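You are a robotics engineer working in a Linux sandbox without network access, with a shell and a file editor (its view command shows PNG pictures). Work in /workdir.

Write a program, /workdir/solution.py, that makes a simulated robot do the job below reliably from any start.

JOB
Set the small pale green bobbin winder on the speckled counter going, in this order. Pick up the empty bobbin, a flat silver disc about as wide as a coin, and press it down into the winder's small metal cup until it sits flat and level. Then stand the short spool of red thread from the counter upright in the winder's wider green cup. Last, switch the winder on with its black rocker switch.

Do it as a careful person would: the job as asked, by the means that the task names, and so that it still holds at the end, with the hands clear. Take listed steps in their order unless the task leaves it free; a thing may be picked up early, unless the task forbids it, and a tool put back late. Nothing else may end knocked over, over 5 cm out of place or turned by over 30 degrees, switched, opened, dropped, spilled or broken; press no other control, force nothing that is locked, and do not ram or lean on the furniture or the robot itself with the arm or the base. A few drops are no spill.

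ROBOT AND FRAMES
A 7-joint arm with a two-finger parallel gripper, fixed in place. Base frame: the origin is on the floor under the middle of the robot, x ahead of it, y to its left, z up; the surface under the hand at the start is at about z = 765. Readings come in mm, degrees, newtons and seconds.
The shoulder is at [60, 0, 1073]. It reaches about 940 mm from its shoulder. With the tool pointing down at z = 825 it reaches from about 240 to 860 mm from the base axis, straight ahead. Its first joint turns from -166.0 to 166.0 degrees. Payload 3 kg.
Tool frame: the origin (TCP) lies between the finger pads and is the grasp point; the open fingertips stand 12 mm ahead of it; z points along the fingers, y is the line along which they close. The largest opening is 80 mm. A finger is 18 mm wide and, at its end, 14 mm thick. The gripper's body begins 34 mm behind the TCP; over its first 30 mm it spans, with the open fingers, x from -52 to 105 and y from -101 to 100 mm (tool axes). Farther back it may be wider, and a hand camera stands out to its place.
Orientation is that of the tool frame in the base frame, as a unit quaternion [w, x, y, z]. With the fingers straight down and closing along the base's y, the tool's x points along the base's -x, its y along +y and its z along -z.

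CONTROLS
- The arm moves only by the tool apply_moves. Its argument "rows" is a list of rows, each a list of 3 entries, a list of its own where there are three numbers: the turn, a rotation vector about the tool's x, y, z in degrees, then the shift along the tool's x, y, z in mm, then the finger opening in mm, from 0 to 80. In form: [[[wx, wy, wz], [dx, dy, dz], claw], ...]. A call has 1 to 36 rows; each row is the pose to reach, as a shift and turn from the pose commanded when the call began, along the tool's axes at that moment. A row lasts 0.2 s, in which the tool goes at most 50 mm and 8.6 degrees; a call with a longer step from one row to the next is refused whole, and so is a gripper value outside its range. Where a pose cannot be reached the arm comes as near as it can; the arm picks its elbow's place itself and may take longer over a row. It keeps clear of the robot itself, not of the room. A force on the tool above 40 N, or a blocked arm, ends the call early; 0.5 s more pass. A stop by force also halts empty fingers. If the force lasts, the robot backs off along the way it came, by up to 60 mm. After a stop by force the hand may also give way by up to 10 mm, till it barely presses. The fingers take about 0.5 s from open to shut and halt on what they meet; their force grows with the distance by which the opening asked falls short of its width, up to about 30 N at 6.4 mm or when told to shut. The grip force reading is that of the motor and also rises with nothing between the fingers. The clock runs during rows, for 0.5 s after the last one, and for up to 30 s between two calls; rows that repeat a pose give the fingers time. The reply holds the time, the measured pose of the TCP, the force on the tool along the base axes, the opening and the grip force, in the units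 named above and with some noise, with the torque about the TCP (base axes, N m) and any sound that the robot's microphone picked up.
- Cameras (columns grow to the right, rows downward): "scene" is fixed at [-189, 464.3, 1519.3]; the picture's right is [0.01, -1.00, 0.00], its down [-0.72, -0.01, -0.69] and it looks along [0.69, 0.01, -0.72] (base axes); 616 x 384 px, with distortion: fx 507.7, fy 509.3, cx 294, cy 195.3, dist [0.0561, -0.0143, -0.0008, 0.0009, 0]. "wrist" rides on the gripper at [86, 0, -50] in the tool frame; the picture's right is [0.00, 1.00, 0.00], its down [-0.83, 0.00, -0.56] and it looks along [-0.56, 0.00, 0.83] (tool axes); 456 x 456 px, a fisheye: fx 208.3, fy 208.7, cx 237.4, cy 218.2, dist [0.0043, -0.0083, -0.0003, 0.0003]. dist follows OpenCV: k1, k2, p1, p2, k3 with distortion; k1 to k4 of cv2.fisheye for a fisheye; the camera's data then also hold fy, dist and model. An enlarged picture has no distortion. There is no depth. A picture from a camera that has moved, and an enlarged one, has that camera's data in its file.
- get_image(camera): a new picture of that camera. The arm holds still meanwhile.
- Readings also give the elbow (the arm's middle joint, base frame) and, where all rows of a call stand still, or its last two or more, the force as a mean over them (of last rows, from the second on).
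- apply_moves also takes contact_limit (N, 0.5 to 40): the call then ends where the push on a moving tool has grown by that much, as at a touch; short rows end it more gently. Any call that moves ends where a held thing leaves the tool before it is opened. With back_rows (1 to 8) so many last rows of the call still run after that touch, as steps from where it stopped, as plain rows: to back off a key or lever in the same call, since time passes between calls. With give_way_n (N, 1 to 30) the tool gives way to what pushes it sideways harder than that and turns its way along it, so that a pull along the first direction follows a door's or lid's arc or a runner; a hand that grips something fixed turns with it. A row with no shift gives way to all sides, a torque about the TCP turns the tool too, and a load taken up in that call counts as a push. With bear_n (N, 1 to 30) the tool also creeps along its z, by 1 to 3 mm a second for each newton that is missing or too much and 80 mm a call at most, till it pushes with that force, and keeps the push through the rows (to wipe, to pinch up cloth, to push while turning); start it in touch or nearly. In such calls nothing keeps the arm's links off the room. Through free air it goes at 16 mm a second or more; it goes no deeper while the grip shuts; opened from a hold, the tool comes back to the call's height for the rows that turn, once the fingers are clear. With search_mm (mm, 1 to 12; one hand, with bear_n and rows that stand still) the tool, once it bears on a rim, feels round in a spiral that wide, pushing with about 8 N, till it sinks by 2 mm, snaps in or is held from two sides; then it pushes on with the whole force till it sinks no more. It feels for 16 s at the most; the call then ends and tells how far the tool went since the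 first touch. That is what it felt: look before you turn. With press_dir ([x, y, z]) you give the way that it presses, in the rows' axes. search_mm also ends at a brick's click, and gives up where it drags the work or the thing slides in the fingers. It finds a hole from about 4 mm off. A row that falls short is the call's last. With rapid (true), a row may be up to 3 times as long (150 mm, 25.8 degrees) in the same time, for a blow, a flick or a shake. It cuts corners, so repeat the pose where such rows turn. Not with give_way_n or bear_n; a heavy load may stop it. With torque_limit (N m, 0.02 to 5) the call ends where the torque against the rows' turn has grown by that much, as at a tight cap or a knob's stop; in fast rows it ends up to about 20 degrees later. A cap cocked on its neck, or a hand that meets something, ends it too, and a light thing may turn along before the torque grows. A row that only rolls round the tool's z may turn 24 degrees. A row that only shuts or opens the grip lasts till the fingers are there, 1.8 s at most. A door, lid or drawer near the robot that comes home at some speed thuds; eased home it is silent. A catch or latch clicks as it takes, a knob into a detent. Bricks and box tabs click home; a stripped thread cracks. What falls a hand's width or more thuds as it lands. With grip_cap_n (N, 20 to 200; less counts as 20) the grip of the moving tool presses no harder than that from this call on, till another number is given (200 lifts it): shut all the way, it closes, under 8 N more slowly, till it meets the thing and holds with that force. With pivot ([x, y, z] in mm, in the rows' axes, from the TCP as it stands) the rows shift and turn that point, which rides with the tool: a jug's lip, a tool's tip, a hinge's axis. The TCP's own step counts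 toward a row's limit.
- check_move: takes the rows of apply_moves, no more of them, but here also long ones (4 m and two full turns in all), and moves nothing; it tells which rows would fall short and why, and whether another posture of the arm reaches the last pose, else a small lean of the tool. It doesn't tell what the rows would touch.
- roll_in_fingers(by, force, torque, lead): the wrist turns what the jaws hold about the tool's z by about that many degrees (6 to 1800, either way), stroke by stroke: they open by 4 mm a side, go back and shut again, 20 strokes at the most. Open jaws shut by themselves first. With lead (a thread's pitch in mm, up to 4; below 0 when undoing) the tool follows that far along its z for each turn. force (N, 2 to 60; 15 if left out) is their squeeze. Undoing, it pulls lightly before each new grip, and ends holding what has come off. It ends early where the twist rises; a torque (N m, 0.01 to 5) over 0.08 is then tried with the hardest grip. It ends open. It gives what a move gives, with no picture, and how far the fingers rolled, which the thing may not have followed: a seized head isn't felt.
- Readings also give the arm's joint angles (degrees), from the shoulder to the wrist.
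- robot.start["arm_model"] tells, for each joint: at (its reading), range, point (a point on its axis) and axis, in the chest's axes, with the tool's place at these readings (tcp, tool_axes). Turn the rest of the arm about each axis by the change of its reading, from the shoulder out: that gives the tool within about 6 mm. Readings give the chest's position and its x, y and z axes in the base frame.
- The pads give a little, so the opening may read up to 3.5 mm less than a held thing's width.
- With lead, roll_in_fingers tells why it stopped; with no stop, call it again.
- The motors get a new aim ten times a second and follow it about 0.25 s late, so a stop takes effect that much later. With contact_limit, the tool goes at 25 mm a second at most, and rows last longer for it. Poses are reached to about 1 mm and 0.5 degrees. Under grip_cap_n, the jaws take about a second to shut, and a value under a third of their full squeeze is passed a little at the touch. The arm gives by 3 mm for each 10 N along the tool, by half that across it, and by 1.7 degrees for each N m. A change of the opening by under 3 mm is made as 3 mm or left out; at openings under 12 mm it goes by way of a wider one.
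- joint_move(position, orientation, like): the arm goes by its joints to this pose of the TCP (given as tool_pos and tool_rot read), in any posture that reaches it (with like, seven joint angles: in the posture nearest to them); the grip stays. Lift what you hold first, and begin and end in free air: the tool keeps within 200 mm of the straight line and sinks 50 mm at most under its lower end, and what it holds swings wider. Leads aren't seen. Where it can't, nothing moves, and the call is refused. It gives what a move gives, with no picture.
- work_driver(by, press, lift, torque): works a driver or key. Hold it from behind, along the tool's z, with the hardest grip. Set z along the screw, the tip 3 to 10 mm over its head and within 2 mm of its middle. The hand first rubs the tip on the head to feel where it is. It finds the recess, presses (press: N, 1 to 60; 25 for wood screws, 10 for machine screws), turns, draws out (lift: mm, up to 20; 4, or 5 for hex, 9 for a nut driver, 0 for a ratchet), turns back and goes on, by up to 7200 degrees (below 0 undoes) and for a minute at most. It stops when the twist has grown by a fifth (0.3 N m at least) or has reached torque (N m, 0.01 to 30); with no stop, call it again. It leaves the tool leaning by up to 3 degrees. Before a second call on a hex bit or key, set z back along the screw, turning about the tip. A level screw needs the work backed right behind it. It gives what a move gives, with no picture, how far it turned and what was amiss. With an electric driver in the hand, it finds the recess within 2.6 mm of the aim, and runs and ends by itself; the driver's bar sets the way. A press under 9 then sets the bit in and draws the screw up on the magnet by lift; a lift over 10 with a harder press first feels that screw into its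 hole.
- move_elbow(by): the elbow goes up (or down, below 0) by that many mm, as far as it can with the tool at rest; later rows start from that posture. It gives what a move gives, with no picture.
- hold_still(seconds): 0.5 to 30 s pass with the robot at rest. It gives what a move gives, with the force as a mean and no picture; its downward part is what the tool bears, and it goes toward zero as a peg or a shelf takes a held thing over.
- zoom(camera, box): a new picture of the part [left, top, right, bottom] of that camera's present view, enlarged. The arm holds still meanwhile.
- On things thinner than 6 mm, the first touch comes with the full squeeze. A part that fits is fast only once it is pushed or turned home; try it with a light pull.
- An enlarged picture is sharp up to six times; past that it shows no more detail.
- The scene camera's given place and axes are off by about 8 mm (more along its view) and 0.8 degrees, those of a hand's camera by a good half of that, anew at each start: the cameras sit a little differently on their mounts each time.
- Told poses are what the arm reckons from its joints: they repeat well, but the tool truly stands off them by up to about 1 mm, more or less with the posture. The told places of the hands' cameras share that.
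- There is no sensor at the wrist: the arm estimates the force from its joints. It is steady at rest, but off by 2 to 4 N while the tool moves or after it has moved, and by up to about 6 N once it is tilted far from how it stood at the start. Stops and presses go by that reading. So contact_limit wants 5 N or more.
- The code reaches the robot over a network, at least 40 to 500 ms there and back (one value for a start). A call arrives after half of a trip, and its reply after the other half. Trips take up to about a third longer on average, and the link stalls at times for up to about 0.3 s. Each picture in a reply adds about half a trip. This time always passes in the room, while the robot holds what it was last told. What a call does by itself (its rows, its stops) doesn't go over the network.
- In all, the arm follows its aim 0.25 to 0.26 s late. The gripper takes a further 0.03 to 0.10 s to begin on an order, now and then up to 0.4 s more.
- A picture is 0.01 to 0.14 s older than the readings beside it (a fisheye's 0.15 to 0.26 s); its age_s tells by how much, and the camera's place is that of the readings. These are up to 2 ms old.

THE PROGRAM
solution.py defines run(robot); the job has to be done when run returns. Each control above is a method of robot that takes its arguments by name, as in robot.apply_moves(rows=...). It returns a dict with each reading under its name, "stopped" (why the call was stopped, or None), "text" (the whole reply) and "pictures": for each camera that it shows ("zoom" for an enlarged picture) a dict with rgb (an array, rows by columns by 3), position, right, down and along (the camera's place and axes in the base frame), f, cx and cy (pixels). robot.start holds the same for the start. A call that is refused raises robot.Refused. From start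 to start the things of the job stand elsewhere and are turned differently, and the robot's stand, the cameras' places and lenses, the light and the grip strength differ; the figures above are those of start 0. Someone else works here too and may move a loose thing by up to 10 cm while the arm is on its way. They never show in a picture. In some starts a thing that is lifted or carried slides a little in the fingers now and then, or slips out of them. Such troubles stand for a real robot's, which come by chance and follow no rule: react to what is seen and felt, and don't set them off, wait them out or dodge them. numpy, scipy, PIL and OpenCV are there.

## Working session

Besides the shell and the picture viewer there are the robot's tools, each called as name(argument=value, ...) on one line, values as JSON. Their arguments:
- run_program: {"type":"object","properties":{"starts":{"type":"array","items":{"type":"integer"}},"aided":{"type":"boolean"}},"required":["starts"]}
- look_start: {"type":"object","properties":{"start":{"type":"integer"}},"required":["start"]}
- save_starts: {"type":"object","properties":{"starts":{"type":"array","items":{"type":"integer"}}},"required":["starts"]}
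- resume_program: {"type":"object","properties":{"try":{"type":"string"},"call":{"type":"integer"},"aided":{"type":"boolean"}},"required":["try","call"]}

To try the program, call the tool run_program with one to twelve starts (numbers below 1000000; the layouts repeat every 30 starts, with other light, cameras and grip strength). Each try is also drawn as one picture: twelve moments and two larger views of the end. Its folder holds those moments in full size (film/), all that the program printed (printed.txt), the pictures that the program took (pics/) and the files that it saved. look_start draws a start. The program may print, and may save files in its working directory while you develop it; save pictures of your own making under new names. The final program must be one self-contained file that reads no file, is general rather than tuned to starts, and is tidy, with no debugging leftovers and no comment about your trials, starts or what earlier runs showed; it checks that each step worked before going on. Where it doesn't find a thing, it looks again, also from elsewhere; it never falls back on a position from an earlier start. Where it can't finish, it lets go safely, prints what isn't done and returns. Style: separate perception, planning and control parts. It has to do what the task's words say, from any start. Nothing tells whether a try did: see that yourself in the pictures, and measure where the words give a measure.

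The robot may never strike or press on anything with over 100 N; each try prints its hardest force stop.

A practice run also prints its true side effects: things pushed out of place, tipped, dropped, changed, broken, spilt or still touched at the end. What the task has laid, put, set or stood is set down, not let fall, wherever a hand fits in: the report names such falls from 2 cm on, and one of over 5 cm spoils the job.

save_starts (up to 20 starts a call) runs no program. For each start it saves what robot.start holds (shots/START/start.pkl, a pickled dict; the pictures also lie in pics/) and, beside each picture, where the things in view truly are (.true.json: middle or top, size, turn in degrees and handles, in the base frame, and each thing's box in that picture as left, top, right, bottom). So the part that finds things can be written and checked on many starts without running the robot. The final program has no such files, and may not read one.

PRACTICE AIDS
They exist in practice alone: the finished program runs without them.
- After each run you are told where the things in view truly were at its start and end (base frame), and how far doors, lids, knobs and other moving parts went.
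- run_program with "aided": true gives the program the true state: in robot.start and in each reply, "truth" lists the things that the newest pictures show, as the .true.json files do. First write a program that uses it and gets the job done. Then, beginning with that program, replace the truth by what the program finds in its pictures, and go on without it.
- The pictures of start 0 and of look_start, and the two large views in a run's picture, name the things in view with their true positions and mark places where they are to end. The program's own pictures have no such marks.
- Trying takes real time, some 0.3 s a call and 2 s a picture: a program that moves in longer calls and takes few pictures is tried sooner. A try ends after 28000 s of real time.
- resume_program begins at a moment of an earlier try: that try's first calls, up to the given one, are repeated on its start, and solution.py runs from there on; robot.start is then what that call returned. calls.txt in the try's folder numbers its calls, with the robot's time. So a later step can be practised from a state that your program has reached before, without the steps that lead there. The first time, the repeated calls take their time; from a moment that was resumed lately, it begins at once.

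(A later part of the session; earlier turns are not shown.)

run_program(starts=[0,1,2,3,4,5,6,8], aided=true)

```text
start 0: the program ran to its end; ended at 30 s after 23 calls; force stops 0; side effects: bobbin was dragged, not carried; picture: runs/007_start0/film.png
truly, at the start (base frame, mm): empty bobbin middle [356.0, 610.0, 771.0], turned -159.0 degrees; bobbin winder bobbin seat top [448.0, 634.0, 811.0], turned -45.0 degrees; thread spool middle [195.0, 621.0, 786.0], turned -74.0 degrees; bobbin winder spool holder top [400.0, 689.0, 808.0], turned -45.0 degrees; bobbin winder power switch middle [400.0, 640.0, 813.0], turned to -7.0 degrees (shut -7.0, open 7.0); card in a laminating pouch middle [495.0, 240.0, 795.0], turned -45.0 degrees; laminator reverse button middle [527.0, 463.0, 858.0], slid to -0.0 (shut 0.0, open 3.0); laminator middle [615.0, 361.0, 810.0], turned -45.0 degrees; thread spool middle [290.0, 431.0, 786.0], turned 45.0 degrees
truly, at the end (base frame, mm): empty bobbin middle [262.0, 643.0, 771.0], turned -160.0 degrees; bobbin winder bobbin seat top [448.0, 634.0, 811.0], turned -45.0 degrees; thread spool middle [195.0, 621.0, 786.0], turned -74.0 degrees; bobbin winder spool holder top [400.0, 689.0, 808.0], turned -45.0 degrees; bobbin winder power switch middle [400.0, 640.0, 813.0], turned to -7.0 degrees (shut -7.0, open 7.0); bobbin winder middle [417.0, 658.0, 794.0], turned -45.0 degrees; bobbin winder spindle cup middle [448.0, 634.0, 811.0], turned to 0.0 degrees (shut 0.0, open 360.0); sewing machine power switch middle [230.0, 704.0, 805.0], turned to -7.0 degrees (shut -7.0, open 7.0); thread spool middle [290.0, 431.0, 786.0], turned 45.0 degrees; sewing machine handwheel middle [236.0, 698.0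, 985.0], turned to 0.0 degrees (shut 0.0, open 360.0); sewing machine stitch dial middle [131.0, 704.0, 915.0], turned to 0.0 degrees (shut 0.0, open 70.0); bobbin winder cord middle [566.0, 761.0, 796.0]; sewing machine cord middle [426.0, 896.0, 796.0]; sewing machine middle [94.0, 857.0, 915.0], turned -45.0 degrees; bobbin winder plug middle [633.0, 803.0, 925.0], turned -45.0 degrees; thread spool middle [156.0, 792.0, 1071.0], turned 45.0 degrees
truly, parts that move: bobbin winder power switch turns from -7 (shut) to 7 (open) degrees: -7 at the start, -7 to -7 on the way, -7 at the end; laminator reverse button slides from 0 (shut) to 3 (open) mm: -0 at the start, -0 to -0 on the way, -0 at the end; sewing machine handwheel turns from 0 (shut) to 360 (open) degrees: 0 at the start, 0 to 0 on the way, 0 at the end; sewing machine stitch dial turns from 0 (shut) to 70 (open) degrees: 0 at the start, 0 to 0 on the way, 0 at the end; sewing machine power switch turns from -7 (shut) to 7 (open) degrees: -7 at the start, -7 to -7 on the way, -7 at the end; bobbin winder spindle cup turns from 0 (shut) to 360 (open) degrees: 0 at the start, 0 to 0 on the way, 0 at the end
go [  20. -270.  290.] 270 10 err [-0.1  0.1 -0.1] dq [-1.  0.  1. -0. -0.  0. -0.]  top 332 [ 50.5  -4.1  16.2 124.    5.   69.5  19.3]
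go [  40. -150.  200.] 210 0 err [-0.  -0.1  0.2] dq [-1.  0.  1. -0.  0.  0. -0.]  top 290 [ 50.3  14.9  12.  115.7  -3.8  49.8  79.4]
go [  20. -200.  170.] 350 10 err [-0.2 -0.3 -0.3] dq [ 2. -0. -2.  0.  1. -0. -1.]  top 200 [ 42.6  15.   25.6 121.  -18.6  52.6 -45.1]
go [ 10. -70. 150.] 440 20 err [ 0.2 -0.1  0.5] dq [-1.  0.  1. -0. -0.  0. -0.]  top 170 [  34.3   31.1   30.6  108.6  -45.8   33.2 -119.7]
go [-10. -76.  80.] 454 20 err [-0.3  0.2  0.1] dq [-0. -0.  0.  0. -0. -0.  0.]  top 150 [  35.7   39.6   28.4  107.8  -54.1   24.4 -126.1]
  !! bobbin moved [-10. -77.   6.] [-100. -120.    6.] 0 at bobbin_hover_full tcp [-11. -76.  80.]
NO GRASP

start 1: the program ran to its end; ended at 90 s after 64 calls; force stops 0; side effects: none; picture: runs/007_start1/film.png
truly, at the start (base frame, mm): empty bobbin middle [265.0, 321.0, 771.0], turned 142.0 degrees; bobbin winder bobbin seat top [518.0, 634.0, 811.0], turned -45.0 degrees; thread spool middle [371.0, 601.0, 786.0], turned -36.0 degrees; bobbin winder spool holder top [470.0, 689.0, 808.0], turned -45.0 degrees; bobbin winder power switch middle [471.0, 640.0, 813.0], turned to -7.0 degrees (shut -7.0, open 7.0); thread spool middle [226.0, 792.0, 1071.0], turned 45.0 degrees; sewing machine handwheel middle [307.0, 697.0, 985.0], turned to 0.0 degrees (shut 0.0, open 360.0); sewing machine stitch dial middle [202.0, 704.0, 915.0], turned to 0.0 degrees (shut 0.0, open 70.0); sewing machine middle [165.0, 857.0, 915.0], turned -45.0 degrees; sewing machine power switch middle [301.0, 704.0, 805.0], turned to -7.0 degrees (shut -7.0, open 7.0); thread spool middle [361.0, 431.0, 786.0], turned 45.0 degrees; sewing machine start button middle [12.0, 917.0, 950.0], slid to -0.0 (shut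 0.0, open 3.0)
truly, at the end (base frame, mm): empty bobbin middle [519.0, 635.0, 817.0], turned 77.0 degrees; bobbin winder bobbin seat top [518.0, 634.0, 811.0], turned 180.0 degrees; thread spool middle [471.0, 689.0, 829.0], turned -38.0 degrees; bobbin winder spool holder top [470.0, 689.0, 808.0], turned -45.0 degrees; bobbin winder power switch middle [470.0, 640.0, 813.0], turned to 7.0 degrees (shut -7.0, open 7.0); bobbin winder spindle cup middle [518.0, 634.0, 811.0], turned to 4184.5 degrees (shut 0.0, open 360.0); bobbin winder middle [488.0, 658.0, 794.0], turned -45.0 degrees; sewing machine power switch middle [301.0, 704.0, 805.0], turned to -7.0 degrees (shut -7.0, open 7.0); laminator reverse button middle [598.0, 463.0, 858.0], slid to -0.0 (shut 0.0, open 3.0); bobbin winder cord middle [637.0, 761.0, 796.0]; thread spool middle [361.0, 431.0, 786.0], turned 45.0 degrees; sewing machine stitch dial middle [202.0, 704.0, 915.0], turned to 0.0 degrees (shut 0.0, open 70.0); sewing machine cord middle [497.0, 896.0, 796.0]; thread spool middle [226.0, 792.0, 1071.0], turned 45.0 degrees; sewing machine middle [165.0, 857.0, 915.0], turned -45.0 degrees; laminator middle [686.0, 360.0, 810.0], turned -45.0 degrees
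truly, parts that move: bobbin winder power switch turns from -7 (shut) to 7 (open) degrees: -7 at the start, -7 to 7 on the way, 7 at the end; sewing machine handwheel turns from 0 (shut) to 360 (open) degrees: 0 at the start, 0 to 0 on the way, 0 at the end; sewing machine stitch dial turns from 0 (shut) to 70 (open) degrees: 0 at the start, 0 to 0 on the way, 0 at the end; sewing machine power switch turns from -7 (shut) to 7 (open) degrees: -7 at the start, -7 to -7 on the way, -7 at the end; sewing machine start button slides from 0 (shut) to 3 (open) mm: -0 at the start, -0 to -0 on the way, -0 at the end; bobbin winder spindle cup turns from 0 (shut) to 360 (open) degrees: 0 at the start, 0 to 4184.5 on the way, 4184.5 at the end; laminator reverse button slides from 0 (shut) to 3 (open) mm: -0 at the start, -0 to -0 on the way, -0 at the end
go [  20. -270.  290.] 270 10 err [ 0.2 -0.2 -0.1] dq [-2. -0.  2.  0.  0. -0. -0.]  top 385 [ 68.4   1.2  -8.4 117.9   3.1  70.6  13.6]
go [  40. -150.  200.] 210 0 err [-0.1 -0.6  0.2] dq [ 1.  0. -2. -0.  1.  0. -1.]  top 290 [ 70.5  21.  -15.5 107.2   6.7  53.   66.7]
go [  20. -200.  170.] 350 10 err [-0.1 -0.1  0. ] dq [-0.  0.  0.  0. -0.  0.  0.]  top 200 [ 59.6  18.    1.8 114.9 -12.3  52.3 -55.9]
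go [ 10. -70. 150.] 440 20 err [ 0.3 -0.3 -0.1] dq [-0.  0.  0.  0. -0.  0. -0.]  top 170 [  45.8   32.7   13.   102.3  -28.7   29.8 -136.4]
go [  82. -394.   80.] 402 20 err [-0.5  0.1 -0.1] dq [-2. -0.  2.  0. -0.  0.  1.]  top 150 [ 56.5   1.5  -1.4 158.7 -63.5  18.9 -61.7]
  in hand bobbin bobbin_grasp along -1.7 side 0.1 up -13.5 tilt 0 w 19.0
  in hand bobbin bobbin_lift along -2.0 side 0.0 up -13.8 tilt 0 w 19.0
go [37.  6. 84.] 474 20 err [-0.1 -0.5 -0.6] dq [-1.  1.  1.  0. -1.  0.  0.]  top 84 [  26.    57.3   35.5   81.2  -38.4   33.4 -177.1]
  in hand bobbin bobbin_over along -1.9 side -0.3 up -14.0 tilt 0 w 19.0
touch dz -0.2 [-1.5, -0.7, 0.3] stopped in row 7: the force on the tool changed by as much as was asked; the commanded pose now lies on the row's line, as far along as the tool got
  in hand bobbin bobbin_in along -2.1 side -0.1 up -13.6 tilt 0 w 19.0
SET bobbin [38.  5. 52.] 0
go [ -43. -121.   92.] 483 20 err [-0.  -0.1 -0.3] dq [-0.  0.  0.  0. -1. -0.  1.]  top 121 [  24.    42.    37.9  109.6  -44.7   21.7 -167.6]
  in hand spool spool_grasp along -1.6 side 0.4 up -10.4 tilt 0 w 25.8
  in hand spool spool_lift along -1.4 side 0.5 up -10.6 tilt 0 w 25.8
go [-36.  11. 104.] 479 20 err [-0.3 -0.2 -0.5] dq [-0.  0.  0.  0. -0. -0.  0.]  top 104 [  31.5   59.7   38.4   74.7  -39.8   38.6 -177.7]
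  in hand spool spool_over along -1.6 side 0.6 up -10.5 tilt 0 w 25.8
touch dz 0.0 [-1.4, -1.3, 0.8] stopped in row 12: the force on the tool changed by as much as was asked; the commanded pose now lies on the row's line, as far along as the tool got
  in hand spool spool_in along -1.8 side -0.3 up -10.5 tilt 0 w 25.8
SET spool [-34.  11.  64.] 0
go [ -1. -29.  91.] 462 20 err [-0.6 -0.2 -0.1] dq [ 0. -0. -0.  0. -0. -0.  0.]  top 150 [  30.8   49.9   31.2   90.   -43.4   30.4 -154.3]
press [ -1.  -29.6  65.5] [-2.5, -1.4, 1.2] heard: click stopped in row 11: the force on the tool changed by as much as was asked; the commanded pose now lies on the row's line, as far along as the tool got
[7.0]

start 2: the program ran to its end; ended at 81 s after 64 calls; force stops 0; side effects: none; picture: runs/007_start2/film.png
truly, at the start (base frame, mm): empty bobbin middle [309.0, 322.0, 771.0], turned 125.0 degrees; bobbin winder bobbin seat top [518.0, 634.0, 811.0], turned -45.0 degrees; thread spool middle [477.0, 519.0, 786.0], turned -142.0 degrees; bobbin winder spool holder top [470.0, 689.0, 808.0], turned -45.0 degrees; bobbin winder power switch middle [471.0, 640.0, 813.0], turned to -7.0 degrees (shut -7.0, open 7.0); sewing machine stitch dial middle [202.0, 704.0, 915.0], turned to 0.0 degrees (shut 0.0, open 70.0); sewing machine handwheel middle [307.0, 697.0, 985.0], turned to 0.0 degrees (shut 0.0, open 360.0); thread spool middle [361.0, 431.0, 786.0], turned 45.0 degrees; thread spool middle [226.0, 792.0, 1071.0], turned 45.0 degrees
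truly, at the end (base frame, mm): empty bobbin middle [518.0, 634.0, 817.0], turned -44.0 degrees; bobbin winder bobbin seat top [518.0, 634.0, 811.0], turned 92.0 degrees; thread spool middle [470.0, 690.0, 829.0], turned -75.0 degrees; bobbin winder spool holder top [470.0, 689.0, 808.0], turned -45.0 degrees; bobbin winder power switch middle [470.0, 640.0, 813.0], turned to 7.0 degrees (shut -7.0, open 7.0); bobbin winder spindle cup middle [518.0, 634.0, 811.0], turned to 3376.6 degrees (shut 0.0, open 360.0); bobbin winder middle [488.0, 658.0, 794.0], turned -45.0 degrees; sewing machine power switch middle [301.0, 704.0, 805.0], turned to -7.0 degrees (shut -7.0, open 7.0); laminator reverse button middle [598.0, 463.0, 858.0], slid to -0.0 (shut 0.0, open 3.0); bobbin winder cord middle [637.0, 761.0, 796.0]; thread spool middle [361.0, 431.0, 786.0], turned 45.0 degrees; sewing machine cord middle [497.0, 896.0, 796.0]; sewing machine plug middle [577.0, 930.0, 925.0], turned -45.0 degrees; thread spool middle [226.0, 792.0, 1071.0], turned 45.0 degrees; sewing machine middle [165.0, 857.0, 915.0], turned -45.0 degrees; laminator middle [686.0, 360.0, 810.0], turned -45.0 degrees
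truly, parts that move: bobbin winder power switch turns from -7 (shut) to 7 (open) degrees: -7 at the start, -7 to 7 on the way, 7 at the end; sewing machine stitch dial turns from 0 (shut) to 70 (open) degrees: 0 at the start, 0 to 0 on the way, 0 at the end; sewing machine handwheel turns from 0 (shut) to 360 (open) degrees: 0 at the start, 0 to 0 on the way, 0 at the end; laminator reverse button slides from 0 (shut) to 3 (open) mm: -0 at the start, -0 to -0 on the way, -0 at the end; sewing machine power switch turns from -7 (shut) to 7 (open) degrees: -7 at the start, -7 to -7 on the way, -7 at the end; bobbin winder spindle cup turns from 0 (shut) to 360 (open) degrees: 0 at the start, 0 to 3376.6 on the way, 3376.6 at the end
go [  20. -270.  290.] 270 10 err [ 0.4 -0.5  0. ] dq [-3. -0.  3.  0.  0. -0. -0.]  top 311 [ 74.2   1.2 -14.3 117.8   3.2  70.7  13.5]
go [  40. -150.  200.] 210 0 err [-0.6 -0.3  0. ] dq [ 2.  0. -2.  0.  1. -0. -1.]  top 290 [ 76.4  21.6 -21.9 107.4   9.8  52.8  64.9]
go [  20. -200.  170.] 350 10 err [ 0.1 -0.2  0.2] dq [-1. -0.  1.  0. -0. -0. -0.]  top 200 [ 64.5  17.9  -3.5 115.1  -9.8  51.8 -57.6]
go [ 10. -70. 150.] 440 20 err [-0.1  0.4 -0.6] dq [-0.  0.  0. -0. -1.  0.  0.]  top 170 [  49.8   32.3    8.6  102.5  -25.4   29.  -138.2]
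go [ 112. -362.   80.] 412 20 err [-0.5 -0.2  0.1] dq [-0. -0.  0.  0. -0. -0. -0.]  top 150 [ 61.8   4.9 -14.6 155.3 -69.3  12.2 -72.8]
  in hand bobbin bobbin_grasp along -2.0 side -0.4 up -14.2 tilt 0 w 18.2
  in hand bobbin bobbin_lift along -1.6 side -0.1 up -14.0 tilt 0 w 18.2
go [37.  6. 84.] 474 20 err [ 0.3 -0.1 -0.4] dq [-0.  0.  0. -0. -0.  0.  0.]  top 84 [  29.    55.6   31.3   81.4  -33.2   32.4 -179.1]
  in hand bobbin bobbin_over along -2.4 side -0.1 up -14.2 tilt 1 w 18.0
touch dz 0.3 [1.2, 0.3, 0.4] stopped in row 7: the force on the tool changed by as much as was asked; the commanded pose now lies on the row's line, as far along as the tool got
  in hand bobbin bobbin_in along -1.8 side -0.1 up -14.4 tilt 1 w 18.0
SET bobbin [38.  6. 52.] 0
go [  91. -104.   92.] 411 20 err [-0.3  0.1 -0.3] dq [-1.  0.  1.  0. -1.  0.  1.]  top 121 [  45.    32.9    7.3  109.1  -39.    29.1 -102.8]
  in hand spool spool_grasp along -1.2 side 0.1 up -10.3 tilt 0 w 27.2
  in hand spool spool_lift along -1.8 side -0.3 up -10.2 tilt 0 w 27.2
go [-36.  11. 104.] 479 20 err [ 0.3 -0.4 -0.7] dq [-1.  0.  1.  0. -1. -0.  0.]  top 104 [  33.5   58.3   35.    75.   -35.3   37.4 -179.6]
  in hand spool spool_over along -2.3 side -0.0 up -10.3 tilt 0 w 27.2
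touch dz 0.1 [1.1, 0.8, 0.9] stopped in row 12: the force on the tool changed by as much as was asked; the commanded pose now lies on the row's line, as far along as the tool got
  in hand spool spool_in along -1.7 side 0.2 up -10.4 tilt 0 w 27.0
SET spool [-36.  11.  64.] 0
go [ -1. -29.  91.] 462 20 err [ 0.4 -0.2  0. ] dq [-0.  0.  0. -0. -0.  0. -0.]  top 149 [  33.    48.9   28.1   90.4  -38.9   29.  -157.2]
press [ -1.2 -29.5  65.6] [1.0, 0.1, 1.9] heard: click stopped in row 10: the force on the tool changed by as much as was asked; the commanded pose now lies on the row's line, as far along as the tool got
[7.0]

start 3: the program ran to its end; ended at 122 s after 68 calls; force stops 0; side effects: none; picture: runs/007_start3/film.png
truly, at the start (base frame, mm): empty bobbin middle [306.0, 334.0, 771.0], turned -29.0 degrees; bobbin winder bobbin seat top [715.0, 182.0, 811.0], turned -90.0 degrees; thread spool middle [372.0, 378.0, 786.0], turned 99.0 degrees; bobbin winder spool holder top [720.0, 255.0, 808.0], turned -90.0 degrees; bobbin winder power switch middle [685.0, 220.0, 813.0], turned to -7.0 degrees (shut -7.0, open 7.0); sewing machine stitch dial middle [540.0, 455.0, 915.0], turned to 0.0 degrees (shut 0.0, open 70.0); thread spool middle [620.0, 500.0, 1071.0], turned 0.0 degrees; sewing machine handwheel middle [610.0, 376.0, 985.0], turned to 0.0 degrees (shut 0.0, open 360.0); sewing machine middle [623.0, 590.0, 915.0], turned -90.0 degrees; sewing machine power switch middle [610.0, 385.0, 805.0], turned to -7.0 degrees (shut -7.0, open 7.0); sewing machine foot lever middle [610.0, 659.0, 933.0], turned to 0.2 degrees (shut 0.0, open 40.0); sewing machine reverse button middle [557.0, 740.0, 985.0], slid to -0.0 (shut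 0.0, open 3.0); leather bookmark middle [370.0, 620.0, 766.0], turned -90.0 degrees; thread spool middle [460.0, 150.0, 786.0], turned 0.0 degrees; sewing machine start button middle [557.0, 740.0, 950.0], slid to -0.0 (shut 0.0, open 3.0)
truly, at the end (base frame, mm): empty bobbin middle [714.0, 182.0, 817.0], turned 129.0 degrees; bobbin winder bobbin seat top [715.0, 182.0, 811.0], turned 31.0 degrees; thread spool middle [720.0, 255.0, 829.0], turned -141.0 degrees; bobbin winder spool holder top [720.0, 255.0, 808.0], turned -90.0 degrees; bobbin winder power switch middle [685.0, 220.0, 813.0], turned to 7.0 degrees (shut -7.0, open 7.0); bobbin winder spindle cup middle [715.0, 182.0, 811.0], turned to 4441.1 degrees (shut 0.0, open 360.0); bobbin winder middle [710.0, 220.0, 794.0], turned -90.0 degrees; sewing machine power switch middle [610.0, 385.0, 805.0], turned to -7.0 degrees (shut -7.0, open 7.0); laminator reverse button middle [650.0, 5.0, 858.0], slid to -0.0 (shut 0.0, open 3.0); bobbin winder cord middle [888.0, 188.0, 796.0]; thread spool middle [460.0, 150.0, 786.0], turned 0.0 degrees; sewing machine cord middle [885.0, 383.0, 796.0]; thread spool middle [620.0, 500.0, 1071.0], turned 0.0 degrees; sewing machine middle [623.0, 590.0, 915.0], turned -90.0 degrees; laminator middle [640.0, -130.0, 810.0], turned -90.0 degrees; card in a laminating pouch middle [470.0, -130.0, 795.0], turned -90.0 degrees
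truly, parts that move: bobbin winder power switch turns from -7 (shut) to 7 (open) degrees: -7 at the start, -7 to 7 on the way, 7 at the end; sewing machine stitch dial turns from 0 (shut) to 70 (open) degrees: 0 at the start, 0 to 0 on the way, 0 at the end; sewing machine handwheel turns from 0 (shut) to 360 (open) degrees: 0 at the start, 0 to 0 on the way, 0 at the end; sewing machine power switch turns from -7 (shut) to 7 (open) degrees: -7 at the start, -7 to -7 on the way, -7 at the end; sewing machine foot lever turns from 0 (shut) to 40 (open) degrees: 0.2 at the start, 0.2 to 0.2 on the way, 0.2 at the end; sewing machine reverse button slides from 0 (shut) to 3 (open) mm: -0 at the start, -0 to -0 on the way, -0 at the end; sewing machine start button slides from 0 (shut) to 3 (open) mm: -0 at the start, -0 to -0 on the way, -0 at the end; laminator reverse button slides from 0 (shut) to 3 (open) mm: -0 at the start, -0 to -0 on the way, -0 at the end
[-1. -0.  1. -0.  0.  0. -0.]  top 290 [ 33.4   5.3 -13.8 128.9   2.   46.1  78.3]
go [  20. -200.  170.] 350 10 err [ 0.  -0.3 -0.4] dq [-2. -0.  2.  0.  0. -0. -0.]  top 200 [ 29.4   4.9  -3.5 133.4 -10.1  48.1 -46.9]
go [ 10. -70. 150.] 440 20 err [ 0.1 -0.4 -0.8] dq [ 3.  0. -3.  0.  2. -1. -2.]  top 170 [  21.8   18.6   -2.2  124.3  -25.3   21.3 -127.8]
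go [-114. -403.   80.] 444 20 err [-0.7  0.2 -0.1] dq [-1.  0.  1.  0. -1. -0.  1.]  top 236 [ 36.1   5.7  15.6 153.1 -61.8  20.9 -63.5]
  in hand bobbin bobbin_grasp along -1.3 side -0.0 up -13.3 tilt 0 w 18.3
  in hand bobbin bobbin_lift along -1.2 side -0.6 up -13.8 tilt 0 w 18.3
go [37.  6. 84.] 481 20 err [ 0.4  0.1 -0.3] dq [-1.  0.  1. -0. -1.  0.  1.]  top 92 [ -21.2   42.7   36.   108.6  -43.4   21.  -168.4]
  in hand bobbin bobbin_over along -1.9 side 0.1 up -14.3 tilt 0 w 18.3
touch dz -0.2 [1.3, 1.9, 1.0] stopped in row 7: the force on the tool changed by as much as was asked; the commanded pose now lies on the row's line, as far along as the tool got
  in hand bobbin bobbin_in along -1.8 side 0.3 up -13.9 tilt 0 w 18.3
SET bobbin [37.  5. 52.] 0
go [-158. -337.   92.] 440 20 err [-0.1 -0.6 -1.3] dq [-1.  1.  1.  0. -3. -1.  2.]  top 267 [ -65.4  -23.2  122.6  145.1    2.3   14.6 -112.1]
  !! spool moved [-158. -338.   21.] [-208. -289.   21.] 0 at spool_hover_full tcp [-157. -337.   91.]
go [-207. -288.   92.] 425 20 err [-0.2 -0.5 -0.9] dq [-0. -0.  0.  0. -0. -0.  0.]  top 92 [ -74.7  -33.1  129.3  128.    10.6   28.2 -104.1]
  in hand spool spool_grasp along -2.1 side -0.5 up -10.2 tilt 0 w 27.5
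  in hand spool spool_lift along -2.2 side 0.4 up -10.2 tilt 0 w 27.5
go [-36.  10. 104.] 186 20 err [ 0.1  0.2 -0.8] dq [-0. -0.  0. -0. -0. -0.  0.]  top 104 [-119.1  -62.   118.2   87.3   77.4   74.3   64.8]
  in hand spool spool_over along -2.7 side 0.2 up -9.2 tilt 0 w 27.3
touch dz 0.7 [2.2, 1.8, 2.2] stopped in row 11: the force on the tool changed by as much as was asked; the commanded pose now lies on the row's line, as far along as the tool got
  in hand spool spool_in along -3.0 side 0.0 up -9.9 tilt 0 w 27.3
SET spool [-35.  10.  64.] 0
go [ -0. -29.  91.] 455 20 err [ 0.3 -0.7  0.4] dq [ 2. -0. -2. -0.  5.  0. -4.]  top 149 [-136.4  -33.4  157.6  116.3   20.8   14.1 -177.4]
press [ -0.5 -29.6  65.1] [-0.6, 1.5, 0.9] heard: click stopped in row 10: the force on the tool changed by as much as was asked; the commanded pose now lies on the row's line, as far along as the tool got
[7.0]

start 4: the program ran to its end; ended at 25 s after 21 calls; force stops 0; side effects: none; picture: runs/007_start4/film.png
truly, at the start (base frame, mm): empty bobbin middle [688.0, 200.0, 771.0], turned -112.0 degrees; bobbin winder bobbin seat top [765.0, 82.0, 811.0], turned -90.0 degrees; thread spool middle [386.0, -74.0, 786.0], turned -89.0 degrees; bobbin winder spool holder top [770.0, 155.0, 808.0], turned -90.0 degrees; bobbin winder power switch middle [735.0, 120.0, 813.0], turned to -7.0 degrees (shut -7.0, open 7.0); card in a laminating pouch middle [520.0, -230.0, 795.0], turned -90.0 degrees; thread spool middle [510.0, 50.0, 786.0], turned 0.0 degrees; laminator reverse button middle [700.0, -95.0, 858.0], slid to -0.0 (shut 0.0, open 3.0)
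truly, at the end (base frame, mm): empty bobbin middle [688.0, 200.0, 771.0], turned -112.0 degrees; bobbin winder bobbin seat top [765.0, 82.0, 811.0], turned -90.0 degrees; thread spool middle [386.0, -74.0, 786.0], turned -89.0 degrees; bobbin winder spool holder top [770.0, 155.0, 808.0], turned -90.0 degrees; bobbin winder power switch middle [735.0, 120.0, 813.0], turned to -7.0 degrees (shut -7.0, open 7.0); bobbin winder spindle cup middle [765.0, 82.0, 811.0], turned to 0.0 degrees (shut 0.0, open 360.0); bobbin winder middle [760.0, 120.0, 794.0], turned -90.0 degrees; sewing machine handwheel middle [660.0, 276.0, 985.0], turned to 0.0 degrees (shut 0.0, open 360.0); sewing machine power switch middle [660.0, 285.0, 805.0], turned to -7.0 degrees (shut -7.0, open 7.0); laminator reverse button middle [700.0, -95.0, 858.0], slid to -0.0 (shut 0.0, open 3.0); thread spool middle [510.0, 50.0, 786.0], turned 0.0 degrees; sewing machine stitch dial middle [590.0, 355.0, 915.0], turned to 0.0 degrees (shut 0.0, open 70.0); bobbin winder cord middle [938.0, 88.0, 796.0]; bobbin winder plug middle [1016.0, 70.0, 925.0], turned -90.0 degrees; sewing machine cord middle [935.0, 283.0, 796.0]; thread spool middle [670.0, 400.0, 1071.0], turned 0.0 degrees
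truly, parts that move: bobbin winder power switch turns from -7 (shut) to 7 (open) degrees: -7 at the start, -7 to -7 on the way, -7 at the end; laminator reverse button slides from 0 (shut) to 3 (open) mm: -0 at the start, -0 to -0 on the way, -0 at the end; sewing machine handwheel turns from 0 (shut) to 360 (open) degrees: 0 at the start, 0 to 0 on the way, 0 at the end; sewing machine stitch dial turns from 0 (shut) to 70 (open) degrees: 0 at the start, 0 to 0 on the way, 0 at the end; sewing machine power switch turns from -7 (shut) to 7 (open) degrees: -7 at the start, -7 to -7 on the way, -7 at the end; bobbin winder spindle cup turns from 0 (shut) to 360 (open) degrees: 0 at the start, 0 to 0 on the way, 0 at the end
go [  20. -270.  290.] 270 10 err [-0.2  0.4 -0.6] dq [ 1.  0. -1.  0. -0. -0.  0.]  top 338 [-11.7 -12.5  22.9 132.2   7.1  69.4   7.4]
go [  40. -150.  200.] 210 0 err [-0.1 -0.2 -0.4] dq [ 1.  0. -1. -0.  0.  0. -0.]  top 290 [-13.3   9.6  21.9 123.9  -4.7  47.5  71.5]
go [  20. -200.  170.] 350 10 err [-0.1  0.4  0.1] dq [-1.  0.  1.  0. -0. -0.  0.]  top 200 [-21.1   8.2  34.8 131.  -18.6  47.7 -53.1]
go [ 10. -70. 150.] 440 20 err [-0.4  0.1 -0.6] dq [-1.  0.  1. -0. -1.  0.  1.]  top 170 [ -27.4   27.3   37.9  117.9  -49.6   28.5 -123.5]
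NO GRASP

start 5: the program ran to its end; ended at 19 s after 21 calls; force stops 0; side effects: none; picture: runs/007_start5/film.png
truly, at the start (base frame, mm): empty bobbin middle [132.0, 574.0, 771.0], turned 60.0 degrees; bobbin winder bobbin seat top [377.0, 634.0, 811.0], turned -45.0 degrees; thread spool middle [110.0, 386.0, 786.0], turned 120.0 degrees; bobbin winder spool holder top [329.0, 689.0, 808.0], turned -45.0 degrees; bobbin winder power switch middle [329.0, 640.0, 813.0], turned to -7.0 degrees (shut -7.0, open 7.0); laminator reverse button middle [456.0, 463.0, 858.0], slid to -0.0 (shut 0.0, open 3.0); thread spool middle [219.0, 431.0, 786.0], turned 45.0 degrees; sewing machine handwheel middle [165.0, 698.0, 985.0], turned to 0.0 degrees (shut 0.0, open 360.0); card in a laminating pouch middle [424.0, 240.0, 795.0], turned -45.0 degrees; bobbin winder spindle cup middle [377.0, 634.0, 811.0], turned to 0.0 degrees (shut 0.0, open 360.0); laminator middle [545.0, 361.0, 810.0], turned -45.0 degrees; bobbin winder middle [347.0, 658.0, 794.0], turned -45.0 degrees; sewing machine stitch dial middle [60.0, 704.0, 915.0], turned to 0.0 degrees (shut 0.0, open 70.0); button middle [715.0, 497.0, 1150.0], turned -64.0 degrees
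truly, at the end (base frame, mm): empty bobbin middle [132.0, 574.0, 771.0], turned 60.0 degrees; bobbin winder bobbin seat top [377.0, 634.0, 811.0], turned -45.0 degrees; thread spool middle [110.0, 386.0, 786.0], turned 120.0 degrees; bobbin winder spool holder top [329.0, 689.0, 808.0], turned -45.0 degrees; bobbin winder power switch middle [329.0, 640.0, 813.0], turned to -7.0 degrees (shut -7.0, open 7.0); bobbin winder spindle cup middle [377.0, 634.0, 811.0], turned to 0.0 degrees (shut 0.0, open 360.0); bobbin winder middle [347.0, 658.0, 794.0], turned -45.0 degrees; sewing machine handwheel middle [165.0, 698.0, 985.0], turned to 0.0 degrees (shut 0.0, open 360.0); sewing machine power switch middle [159.0, 704.0, 805.0], turned to -7.0 degrees (shut -7.0, open 7.0); laminator reverse button middle [456.0, 463.0, 858.0], slid to -0.0 (shut 0.0, open 3.0); thread spool middle [219.0, 431.0, 786.0], turned 45.0 degrees; sewing machine stitch dial middle [60.0, 704.0, 915.0], turned to 0.0 degrees (shut 0.0, open 70.0); bobbin winder cord middle [496.0, 761.0, 796.0]; bobbin winder plug middle [563.0, 803.0, 925.0], turned -45.0 degrees; sewing machine cord middle [355.0, 896.0, 796.0]; thread spool middle [85.0, 792.0, 1071.0], turned 45.0 degrees
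truly, parts that move: bobbin winder power switch turns from -7 (shut) to 7 (open) degrees: -7 at the start, -7 to -7 on the way, -7 at the end; laminator reverse button slides from 0 (shut) to 3 (open) mm: -0 at the start, -0 to -0 on the way, -0 at the end; sewing machine handwheel turns from 0 (shut) to 360 (open) degrees: 0 at the start, 0 to 0 on the way, 0 at the end; bobbin winder spindle cup turns from 0 (shut) to 360 (open) degrees: 0 at the start, 0 to 0 on the way, 0 at the end; sewing machine stitch dial turns from 0 (shut) to 70 (open) degrees: 0 at the start, 0 to 0 on the way, 0 at the end; sewing machine power switch turns from -7 (shut) to 7 (open) degrees: -7 at the start, -7 to -7 on the way, -7 at the end
go [  20. -270.  290.] 270 10 err [-0.4  0.6 -0.2] dq [-2.  0.  2. -0.  0.  0. -0.]  top 357 [ 81.6  -8.   -6.8 128.7   4.3  68.1  28.1]
go [  40. -150.  200.] 210 0 err [-0.2 -0.1 -0.5] dq [-2.  0.  2. -0. -0. -0.  0.]  top 290 [ 76.2  10.1  -8.1 122.4   1.9  47.6  81.9]
go [  20. -200.  170.] 350 10 err [-0.1 -0.1 -0.3] dq [ 1.  0. -1. -0.  0.  0. -0.]  top 200 [ 71.1  10.2   3.3 125.9 -10.6  50.9 -43.5]
go [ 10. -70. 150.] 440 20 err [-0.5  0.  -0.7] dq [ 1. -0. -1.  0.  0. -0. -0.]  top 170 [  61.1   23.2    7.4  116.4  -31.3   26.9 -121.3]
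NO ROUTE [ -93.73515762 -209.48314514   79.75      ] 487.850414278885

start 6: the program ran to its end; ended at 89 s after 66 calls; force stops 0; side effects: none; picture: runs/007_start6/film.png
truly, at the start (base frame, mm): empty bobbin middle [248.0, 421.0, 771.0], turned -169.0 degrees; bobbin winder bobbin seat top [518.0, 634.0, 811.0], turned -45.0 degrees; thread spool middle [342.0, 238.0, 786.0], turned -41.0 degrees; bobbin winder spool holder top [470.0, 689.0, 808.0], turned -45.0 degrees; bobbin winder power switch middle [471.0, 640.0, 813.0], turned to -7.0 degrees (shut -7.0, open 7.0); sewing machine handwheel middle [307.0, 697.0, 985.0], turned to 0.0 degrees (shut 0.0, open 360.0); sewing machine stitch dial middle [202.0, 704.0, 915.0], turned to 0.0 degrees (shut 0.0, open 70.0); thread spool middle [226.0, 792.0, 1071.0], turned 45.0 degrees; thread spool middle [361.0, 431.0, 786.0], turned 45.0 degrees; sewing machine power switch middle [301.0, 704.0, 805.0], turned to -7.0 degrees (shut -7.0, open 7.0)
truly, at the end (base frame, mm): empty bobbin middle [518.0, 632.0, 817.0], turned -43.0 degrees; bobbin winder bobbin seat top [518.0, 634.0, 811.0], turned 49.0 degrees; thread spool middle [474.0, 696.0, 834.0], turned 14.0 degrees; bobbin winder spool holder top [470.0, 689.0, 808.0], turned -45.0 degrees; bobbin winder power switch middle [470.0, 640.0, 813.0], turned to 7.0 degrees (shut -7.0, open 7.0); bobbin winder spindle cup middle [518.0, 634.0, 811.0], turned to 3694.1 degrees (shut 0.0, open 360.0); bobbin winder middle [488.0, 658.0, 794.0], turned -45.0 degrees; sewing machine power switch middle [301.0, 704.0, 805.0], turned to -7.0 degrees (shut -7.0, open 7.0); laminator reverse button middle [598.0, 463.0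, 858.0], slid to -0.0 (shut 0.0, open 3.0); bobbin winder cord middle [637.0, 761.0, 796.0]; thread spool middle [361.0, 431.0, 786.0], turned 45.0 degrees; bobbin winder plug middle [704.0, 803.0, 925.0], turned -45.0 degrees; sewing machine cord middle [497.0, 896.0, 796.0]; sewing machine plug middle [577.0, 930.0, 925.0], turned -45.0 degrees; sewing machine middle [165.0, 857.0, 915.0], turned -45.0 degrees; laminator middle [686.0, 360.0, 810.0], turned -45.0 degrees
truly, parts that move: bobbin winder power switch turns from -7 (shut) to 7 (open) degrees: -7 at the start, -7 to 7 on the way, 7 at the end; sewing machine handwheel turns from 0 (shut) to 360 (open) degrees: 0 at the start, 0 to 0 on the way, 0 at the end; sewing machine stitch dial turns from 0 (shut) to 70 (open) degrees: 0 at the start, 0 to 0 on the way, 0 at the end; sewing machine power switch turns from -7 (shut) to 7 (open) degrees: -7 at the start, -7 to -7 on the way, -7 at the end; laminator reverse button slides from 0 (shut) to 3 (open) mm: -0 at the start, -0 to -0 on the way, -0 at the end; bobbin winder spindle cup turns from 0 (shut) to 360 (open) degrees: 0 at the start, -0.3 to 3694.1 on the way, 3694.1 at the end; bobbins drawer slides from 0 (shut) to 379 (open) mm: 0 at the start, 0 to 0 on the way, 0 at the end
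 -200.  170.] 350 10 err [-0.4  0.8  0.1] dq [-1.  0.  1. -0. -0.  0.  0.]  top 200 [ 62.7  18.   -1.5 114.9 -10.8  52.1 -57.1]
go [ 10. -70. 150.] 440 20 err [-0.3 -0.1 -0.2] dq [-0.  0.  0.  0. -0.  0. -0.]  top 170 [  48.5   32.4   10.1  102.5  -26.2   29.2 -137.8]
go [  -1. -335.   80.] 411 20 err [ 0.1  0.2 -0.1] dq [-2.  0.  2. -0. -1.  0.  1.]  top 150 [ 68.3  10.7  -3.1 145.9 -53.7  21.  -70.4]
  !! bobbin moved [  -2. -337.    6.] [ -55. -271.    6.] 0 at bobbin_hover_full tcp [  -1. -335.   80.]
go [ -55. -269.   80.] 444 20 err [-0.2  0.6  0.5] dq [ 2. -0. -2.  0.  1. -0. -1.]  top 80 [  64.5   19.5    0.4  135.1  -51.4   11.5 -104.4]
  in hand bobbin bobbin_grasp along -0.5 side -0.5 up -13.7 tilt 0 w 18.5
  in hand bobbin bobbin_lift along -0.3 side -0.1 up -13.7 tilt 0 w 18.5
go [37.  6. 84.] 474 20 err [0.2 0.5 0.3] dq [ 0. -0. -0.  0.  0. -0.  0.]  top 92 [  28.6   55.8   31.9   81.4  -34.4   32.3 -178.6]
  in hand bobbin bobbin_over along -0.7 side -0.6 up -13.9 tilt 0 w 18.5
touch dz 0.2 [0.3, 0.5, 1.8] stopped in row 7: the force on the tool changed by as much as was asked; the commanded pose now lies on the row's line, as far along as the tool got
  in hand bobbin bobbin_in along -1.5 side -0.2 up -14.0 tilt 0 w 18.5
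SET bobbin [36.  4. 52.] 0
go [ 195. -399.   92.] 385 20 err [ 0.3 -0.2 -1.4] dq [-3.  0.  3. -0. -1. -0.  1.]  top 121 [ 36.6  -2.4   1.3 161.5 -61.1  19.2 -64.4]
  in hand spool spool_grasp along -1.7 side -0.2 up -10.0 tilt 0 w 26.0
  in hand spool spool_lift along -1.7 side -0.6 up -9.5 tilt 0 w 26.0
go [-36.  11. 104.] 479 20 err [ 0.2 -0.9  0.5] dq [ 0. -0. -0.  1.  0. -1.  0.]  top 104 [  30.4   60.2   40.    74.7  -42.    39.  -176.3]
  in hand spool spool_over along -15.4 side 0.3 up -22.5 tilt 43 w 25.2
touch dz 12.6 [-0.5, -0.4, 0.5] stopped in row 6: the force on the tool changed by as much as was asked; the commanded pose now lies on the row's line, as far along as the tool got
  in hand spool spool_in along -17.2 side -0.2 up -21.1 tilt 48 w 25.2
  !! spool moved [-34.   9.  78.] [-37.  18.  69.] 73 at spool_set tcp [-42.  24. 154.]
SET spool [-37.  18.  69.] 73
go [ -1. -29.  91.] 462 20 err [ 0.4 -1.2  0.3] dq [-0. -0.  0.  0.  0.  0. -0.]  top 174 [  29.    50.7   33.3   89.8  -45.1   31.4 -154. ]
press [  0.2 -29.9  66.1] [-0.5, -0.4, 1.0] heard: click stopped in row 10: the force on the tool changed by as much as was asked; the commanded pose now lies on the row's line, as far along as the tool got
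[7.0]

start 8: the program ran to its end; ended at 95 s after 66 calls; force stops 0; side effects: none; picture: runs/007_start8/film.png
truly, at the start (base frame, mm): empty bobbin middle [340.0, 238.0, 771.0], turned -162.0 degrees; bobbin winder bobbin seat top [518.0, 634.0, 811.0], turned -45.0 degrees; thread spool middle [397.0, 610.0, 786.0], turned 136.0 degrees; bobbin winder spool holder top [470.0, 689.0, 808.0], turned -45.0 degrees; bobbin winder power switch middle [470.0, 640.0, 813.0], turned to -7.0 degrees (shut -7.0, open 7.0); sewing machine stitch dial middle [202.0, 704.0, 915.0], turned to 0.0 degrees (shut 0.0, open 70.0); leather bookmark middle [-35.0, 700.0, 766.0], turned -45.0 degrees; thread spool middle [226.0, 792.0, 1071.0], turned 45.0 degrees; sewing machine handwheel middle [307.0, 698.0, 985.0], turned to 0.0 degrees (shut 0.0, open 360.0)
truly, at the end (base frame, mm): empty bobbin middle [518.0, 634.0, 817.0], turned 39.0 degrees; bobbin winder bobbin seat top [518.0, 634.0, 811.0], turned 85.0 degrees; thread spool middle [470.0, 690.0, 829.0], turned -164.0 degrees; bobbin winder spool holder top [470.0, 689.0, 808.0], turned -45.0 degrees; bobbin winder power switch middle [470.0, 640.0, 813.0], turned to 7.0 degrees (shut -7.0, open 7.0); bobbin winder spindle cup middle [518.0, 634.0, 811.0], turned to 4089.8 degrees (shut 0.0, open 360.0); bobbin winder middle [488.0, 658.0, 794.0], turned -45.0 degrees; sewing machine handwheel middle [307.0, 698.0, 985.0], turned to 0.0 degrees (shut 0.0, open 360.0); sewing machine power switch middle [301.0, 704.0, 805.0], turned to -7.0 degrees (shut -7.0, open 7.0); laminator reverse button middle [598.0, 463.0, 858.0], slid to -0.0 (shut 0.0, open 3.0); bobbin winder cord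 middle [637.0, 761.0, 796.0]; thread spool middle [361.0, 431.0, 786.0], turned 45.0 degrees; sewing machine stitch dial middle [202.0, 704.0, 915.0], turned to 0.0 degrees (shut 0.0, open 70.0); bobbin winder plug middle [704.0, 803.0, 925.0], turned -45.0 degrees; sewing machine cord middle [496.0, 896.0, 796.0]; sewing machine plug middle [577.0, 930.0, 925.0], turned -45.0 degrees
truly, parts that move: bobbin winder power switch turns from -7 (shut) to 7 (open) degrees: -7 at the start, -7 to 7 on the way, 7 at the end; sewing machine stitch dial turns from 0 (shut) to 70 (open) degrees: 0 at the start, 0 to 0 on the way, 0 at the end; sewing machine handwheel turns from 0 (shut) to 360 (open) degrees: 0 at the start, 0 to 0 on the way, 0 at the end; laminator reverse button slides from 0 (shut) to 3 (open) mm: -0 at the start, -0 to -0 on the way, -0 at the end; sewing machine power switch turns from -7 (shut) to 7 (open) degrees: -7 at the start, -7 to -7 on the way, -7 at the end; bobbin winder spindle cup turns from 0 (shut) to 360 (open) degrees: 0 at the start, 0 to 4089.8 on the way, 4089.8 at the end
-0.  0.  0.]  top 290 [ 44.3  20.7  13.  107.4  -5.7  52.6  74.9]
go [  20. -200.  170.] 350 10 err [-0.5  0.2 -0.4] dq [ 0.  0.  0. -0. -0.  0.  0.]  top 200 [ 32.1  20.9  31.1 114.2 -24.2  54.9 -47.8]
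go [ 10. -70. 150.] 440 20 err [-0.2 -0.3 -0.7] dq [ 0. -0. -0.  0.  0. -0.  0.]  top 170 [  25.7   38.6   36.6  100.3  -49.9   36.9 -124.5]
go [ 194. -400.   80.] 385 20 err [-0.  -0.3 -0.6] dq [ 0.  0. -0.  0. -1. -0.  0.]  top 150 [ 1.520e+01  1.000e-01  2.230e+01  1.608e+02 -6.520e+01  1.830e+01
 -6.060e+01]
  in hand bobbin bobbin_grasp along -0.9 side -0.2 up -13.4 tilt 0 w 19.3
  in hand bobbin bobbin_lift along -1.4 side 0.4 up -13.5 tilt 0 w 19.3
go [37.  6. 84.] 474 20 err [-0.4 -0.8 -0.9] dq [ 0. -0. -0.  0.  0. -0. -0.]  top 84 [  19.1   63.    46.7   79.7  -52.8   39.  -171. ]
  in hand bobbin bobbin_over along 0.3 side 0.2 up -14.7 tilt 2 w 18.3
touch dz 0.4 [-0.1, 0.6, 0.6] stopped in row 7: the force on the tool changed by as much as was asked; the commanded pose now lies on the row's line, as far along as the tool got
  in hand bobbin bobbin_in along 0.2 side 0.4 up -15.0 tilt 2 w 18.3
SET bobbin [38.  5. 52.] 0
go [-31. -96.  92.] 481 20 err [-0.1  0.6  0.2] dq [ 0. -0. -0.  0.  0. -0.  0.]  top 122 [  15.9   50.7   48.   103.1  -57.2   30.4 -161.8]
  !! spool moved [-31. -98.  21.] [  48. -119.   21.] 0 at spool_hover_full tcp [-32. -96.  92.]
go [  49. -118.   92.] 415 20 err [-0.7 -0.2  0.1] dq [ 0. -0. -0.  0.  0. -0.  0.]  top 92 [ 28.2  36.   30.  109.  -56.9  36.6 -92.6]
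  in hand spool spool_grasp along -1.6 side 0.9 up -10.3 tilt 0 w 27.3
  in hand spool spool_lift along -0.8 side 0.6 up -11.0 tilt 0 w 27.3
go [-36.  11. 104.] 479 20 err [0.1 0.  0. ] dq [ 0. -0. -0.  0.  0. -1.  0.]  top 104 [  26.1   64.5   48.2   73.5  -51.8   42.9 -172.7]
  in hand spool spool_over along -0.7 side 0.2 up -10.0 tilt 0 w 27.1
touch dz 0.4 [-0.7, 1.2, 1.5] stopped in row 12: the force on the tool changed by as much as was asked; the commanded pose now lies on the row's line, as far along as the tool got
  in hand spool spool_in along -0.6 side -0.1 up -10.4 tilt 0 w 27.1
SET spool [-36.  11.  64.] 0
go [ -1. -29.  91.] 462 20 err [ 0.1 -0.3 -0.2] dq [ 0. -0. -0.  0.  0. -0.  0.]  top 149 [  23.5   54.5   41.4   88.7  -55.1   35.4 -148.9]
press [ -0.6 -29.6  64.9] [-0.4, 1.5, 0.8] heard: click stopped in row 12: the force on the tool changed by as much as was asked; the commanded pose now lies on the row's line, as far along as the tool got
[7.0]
```

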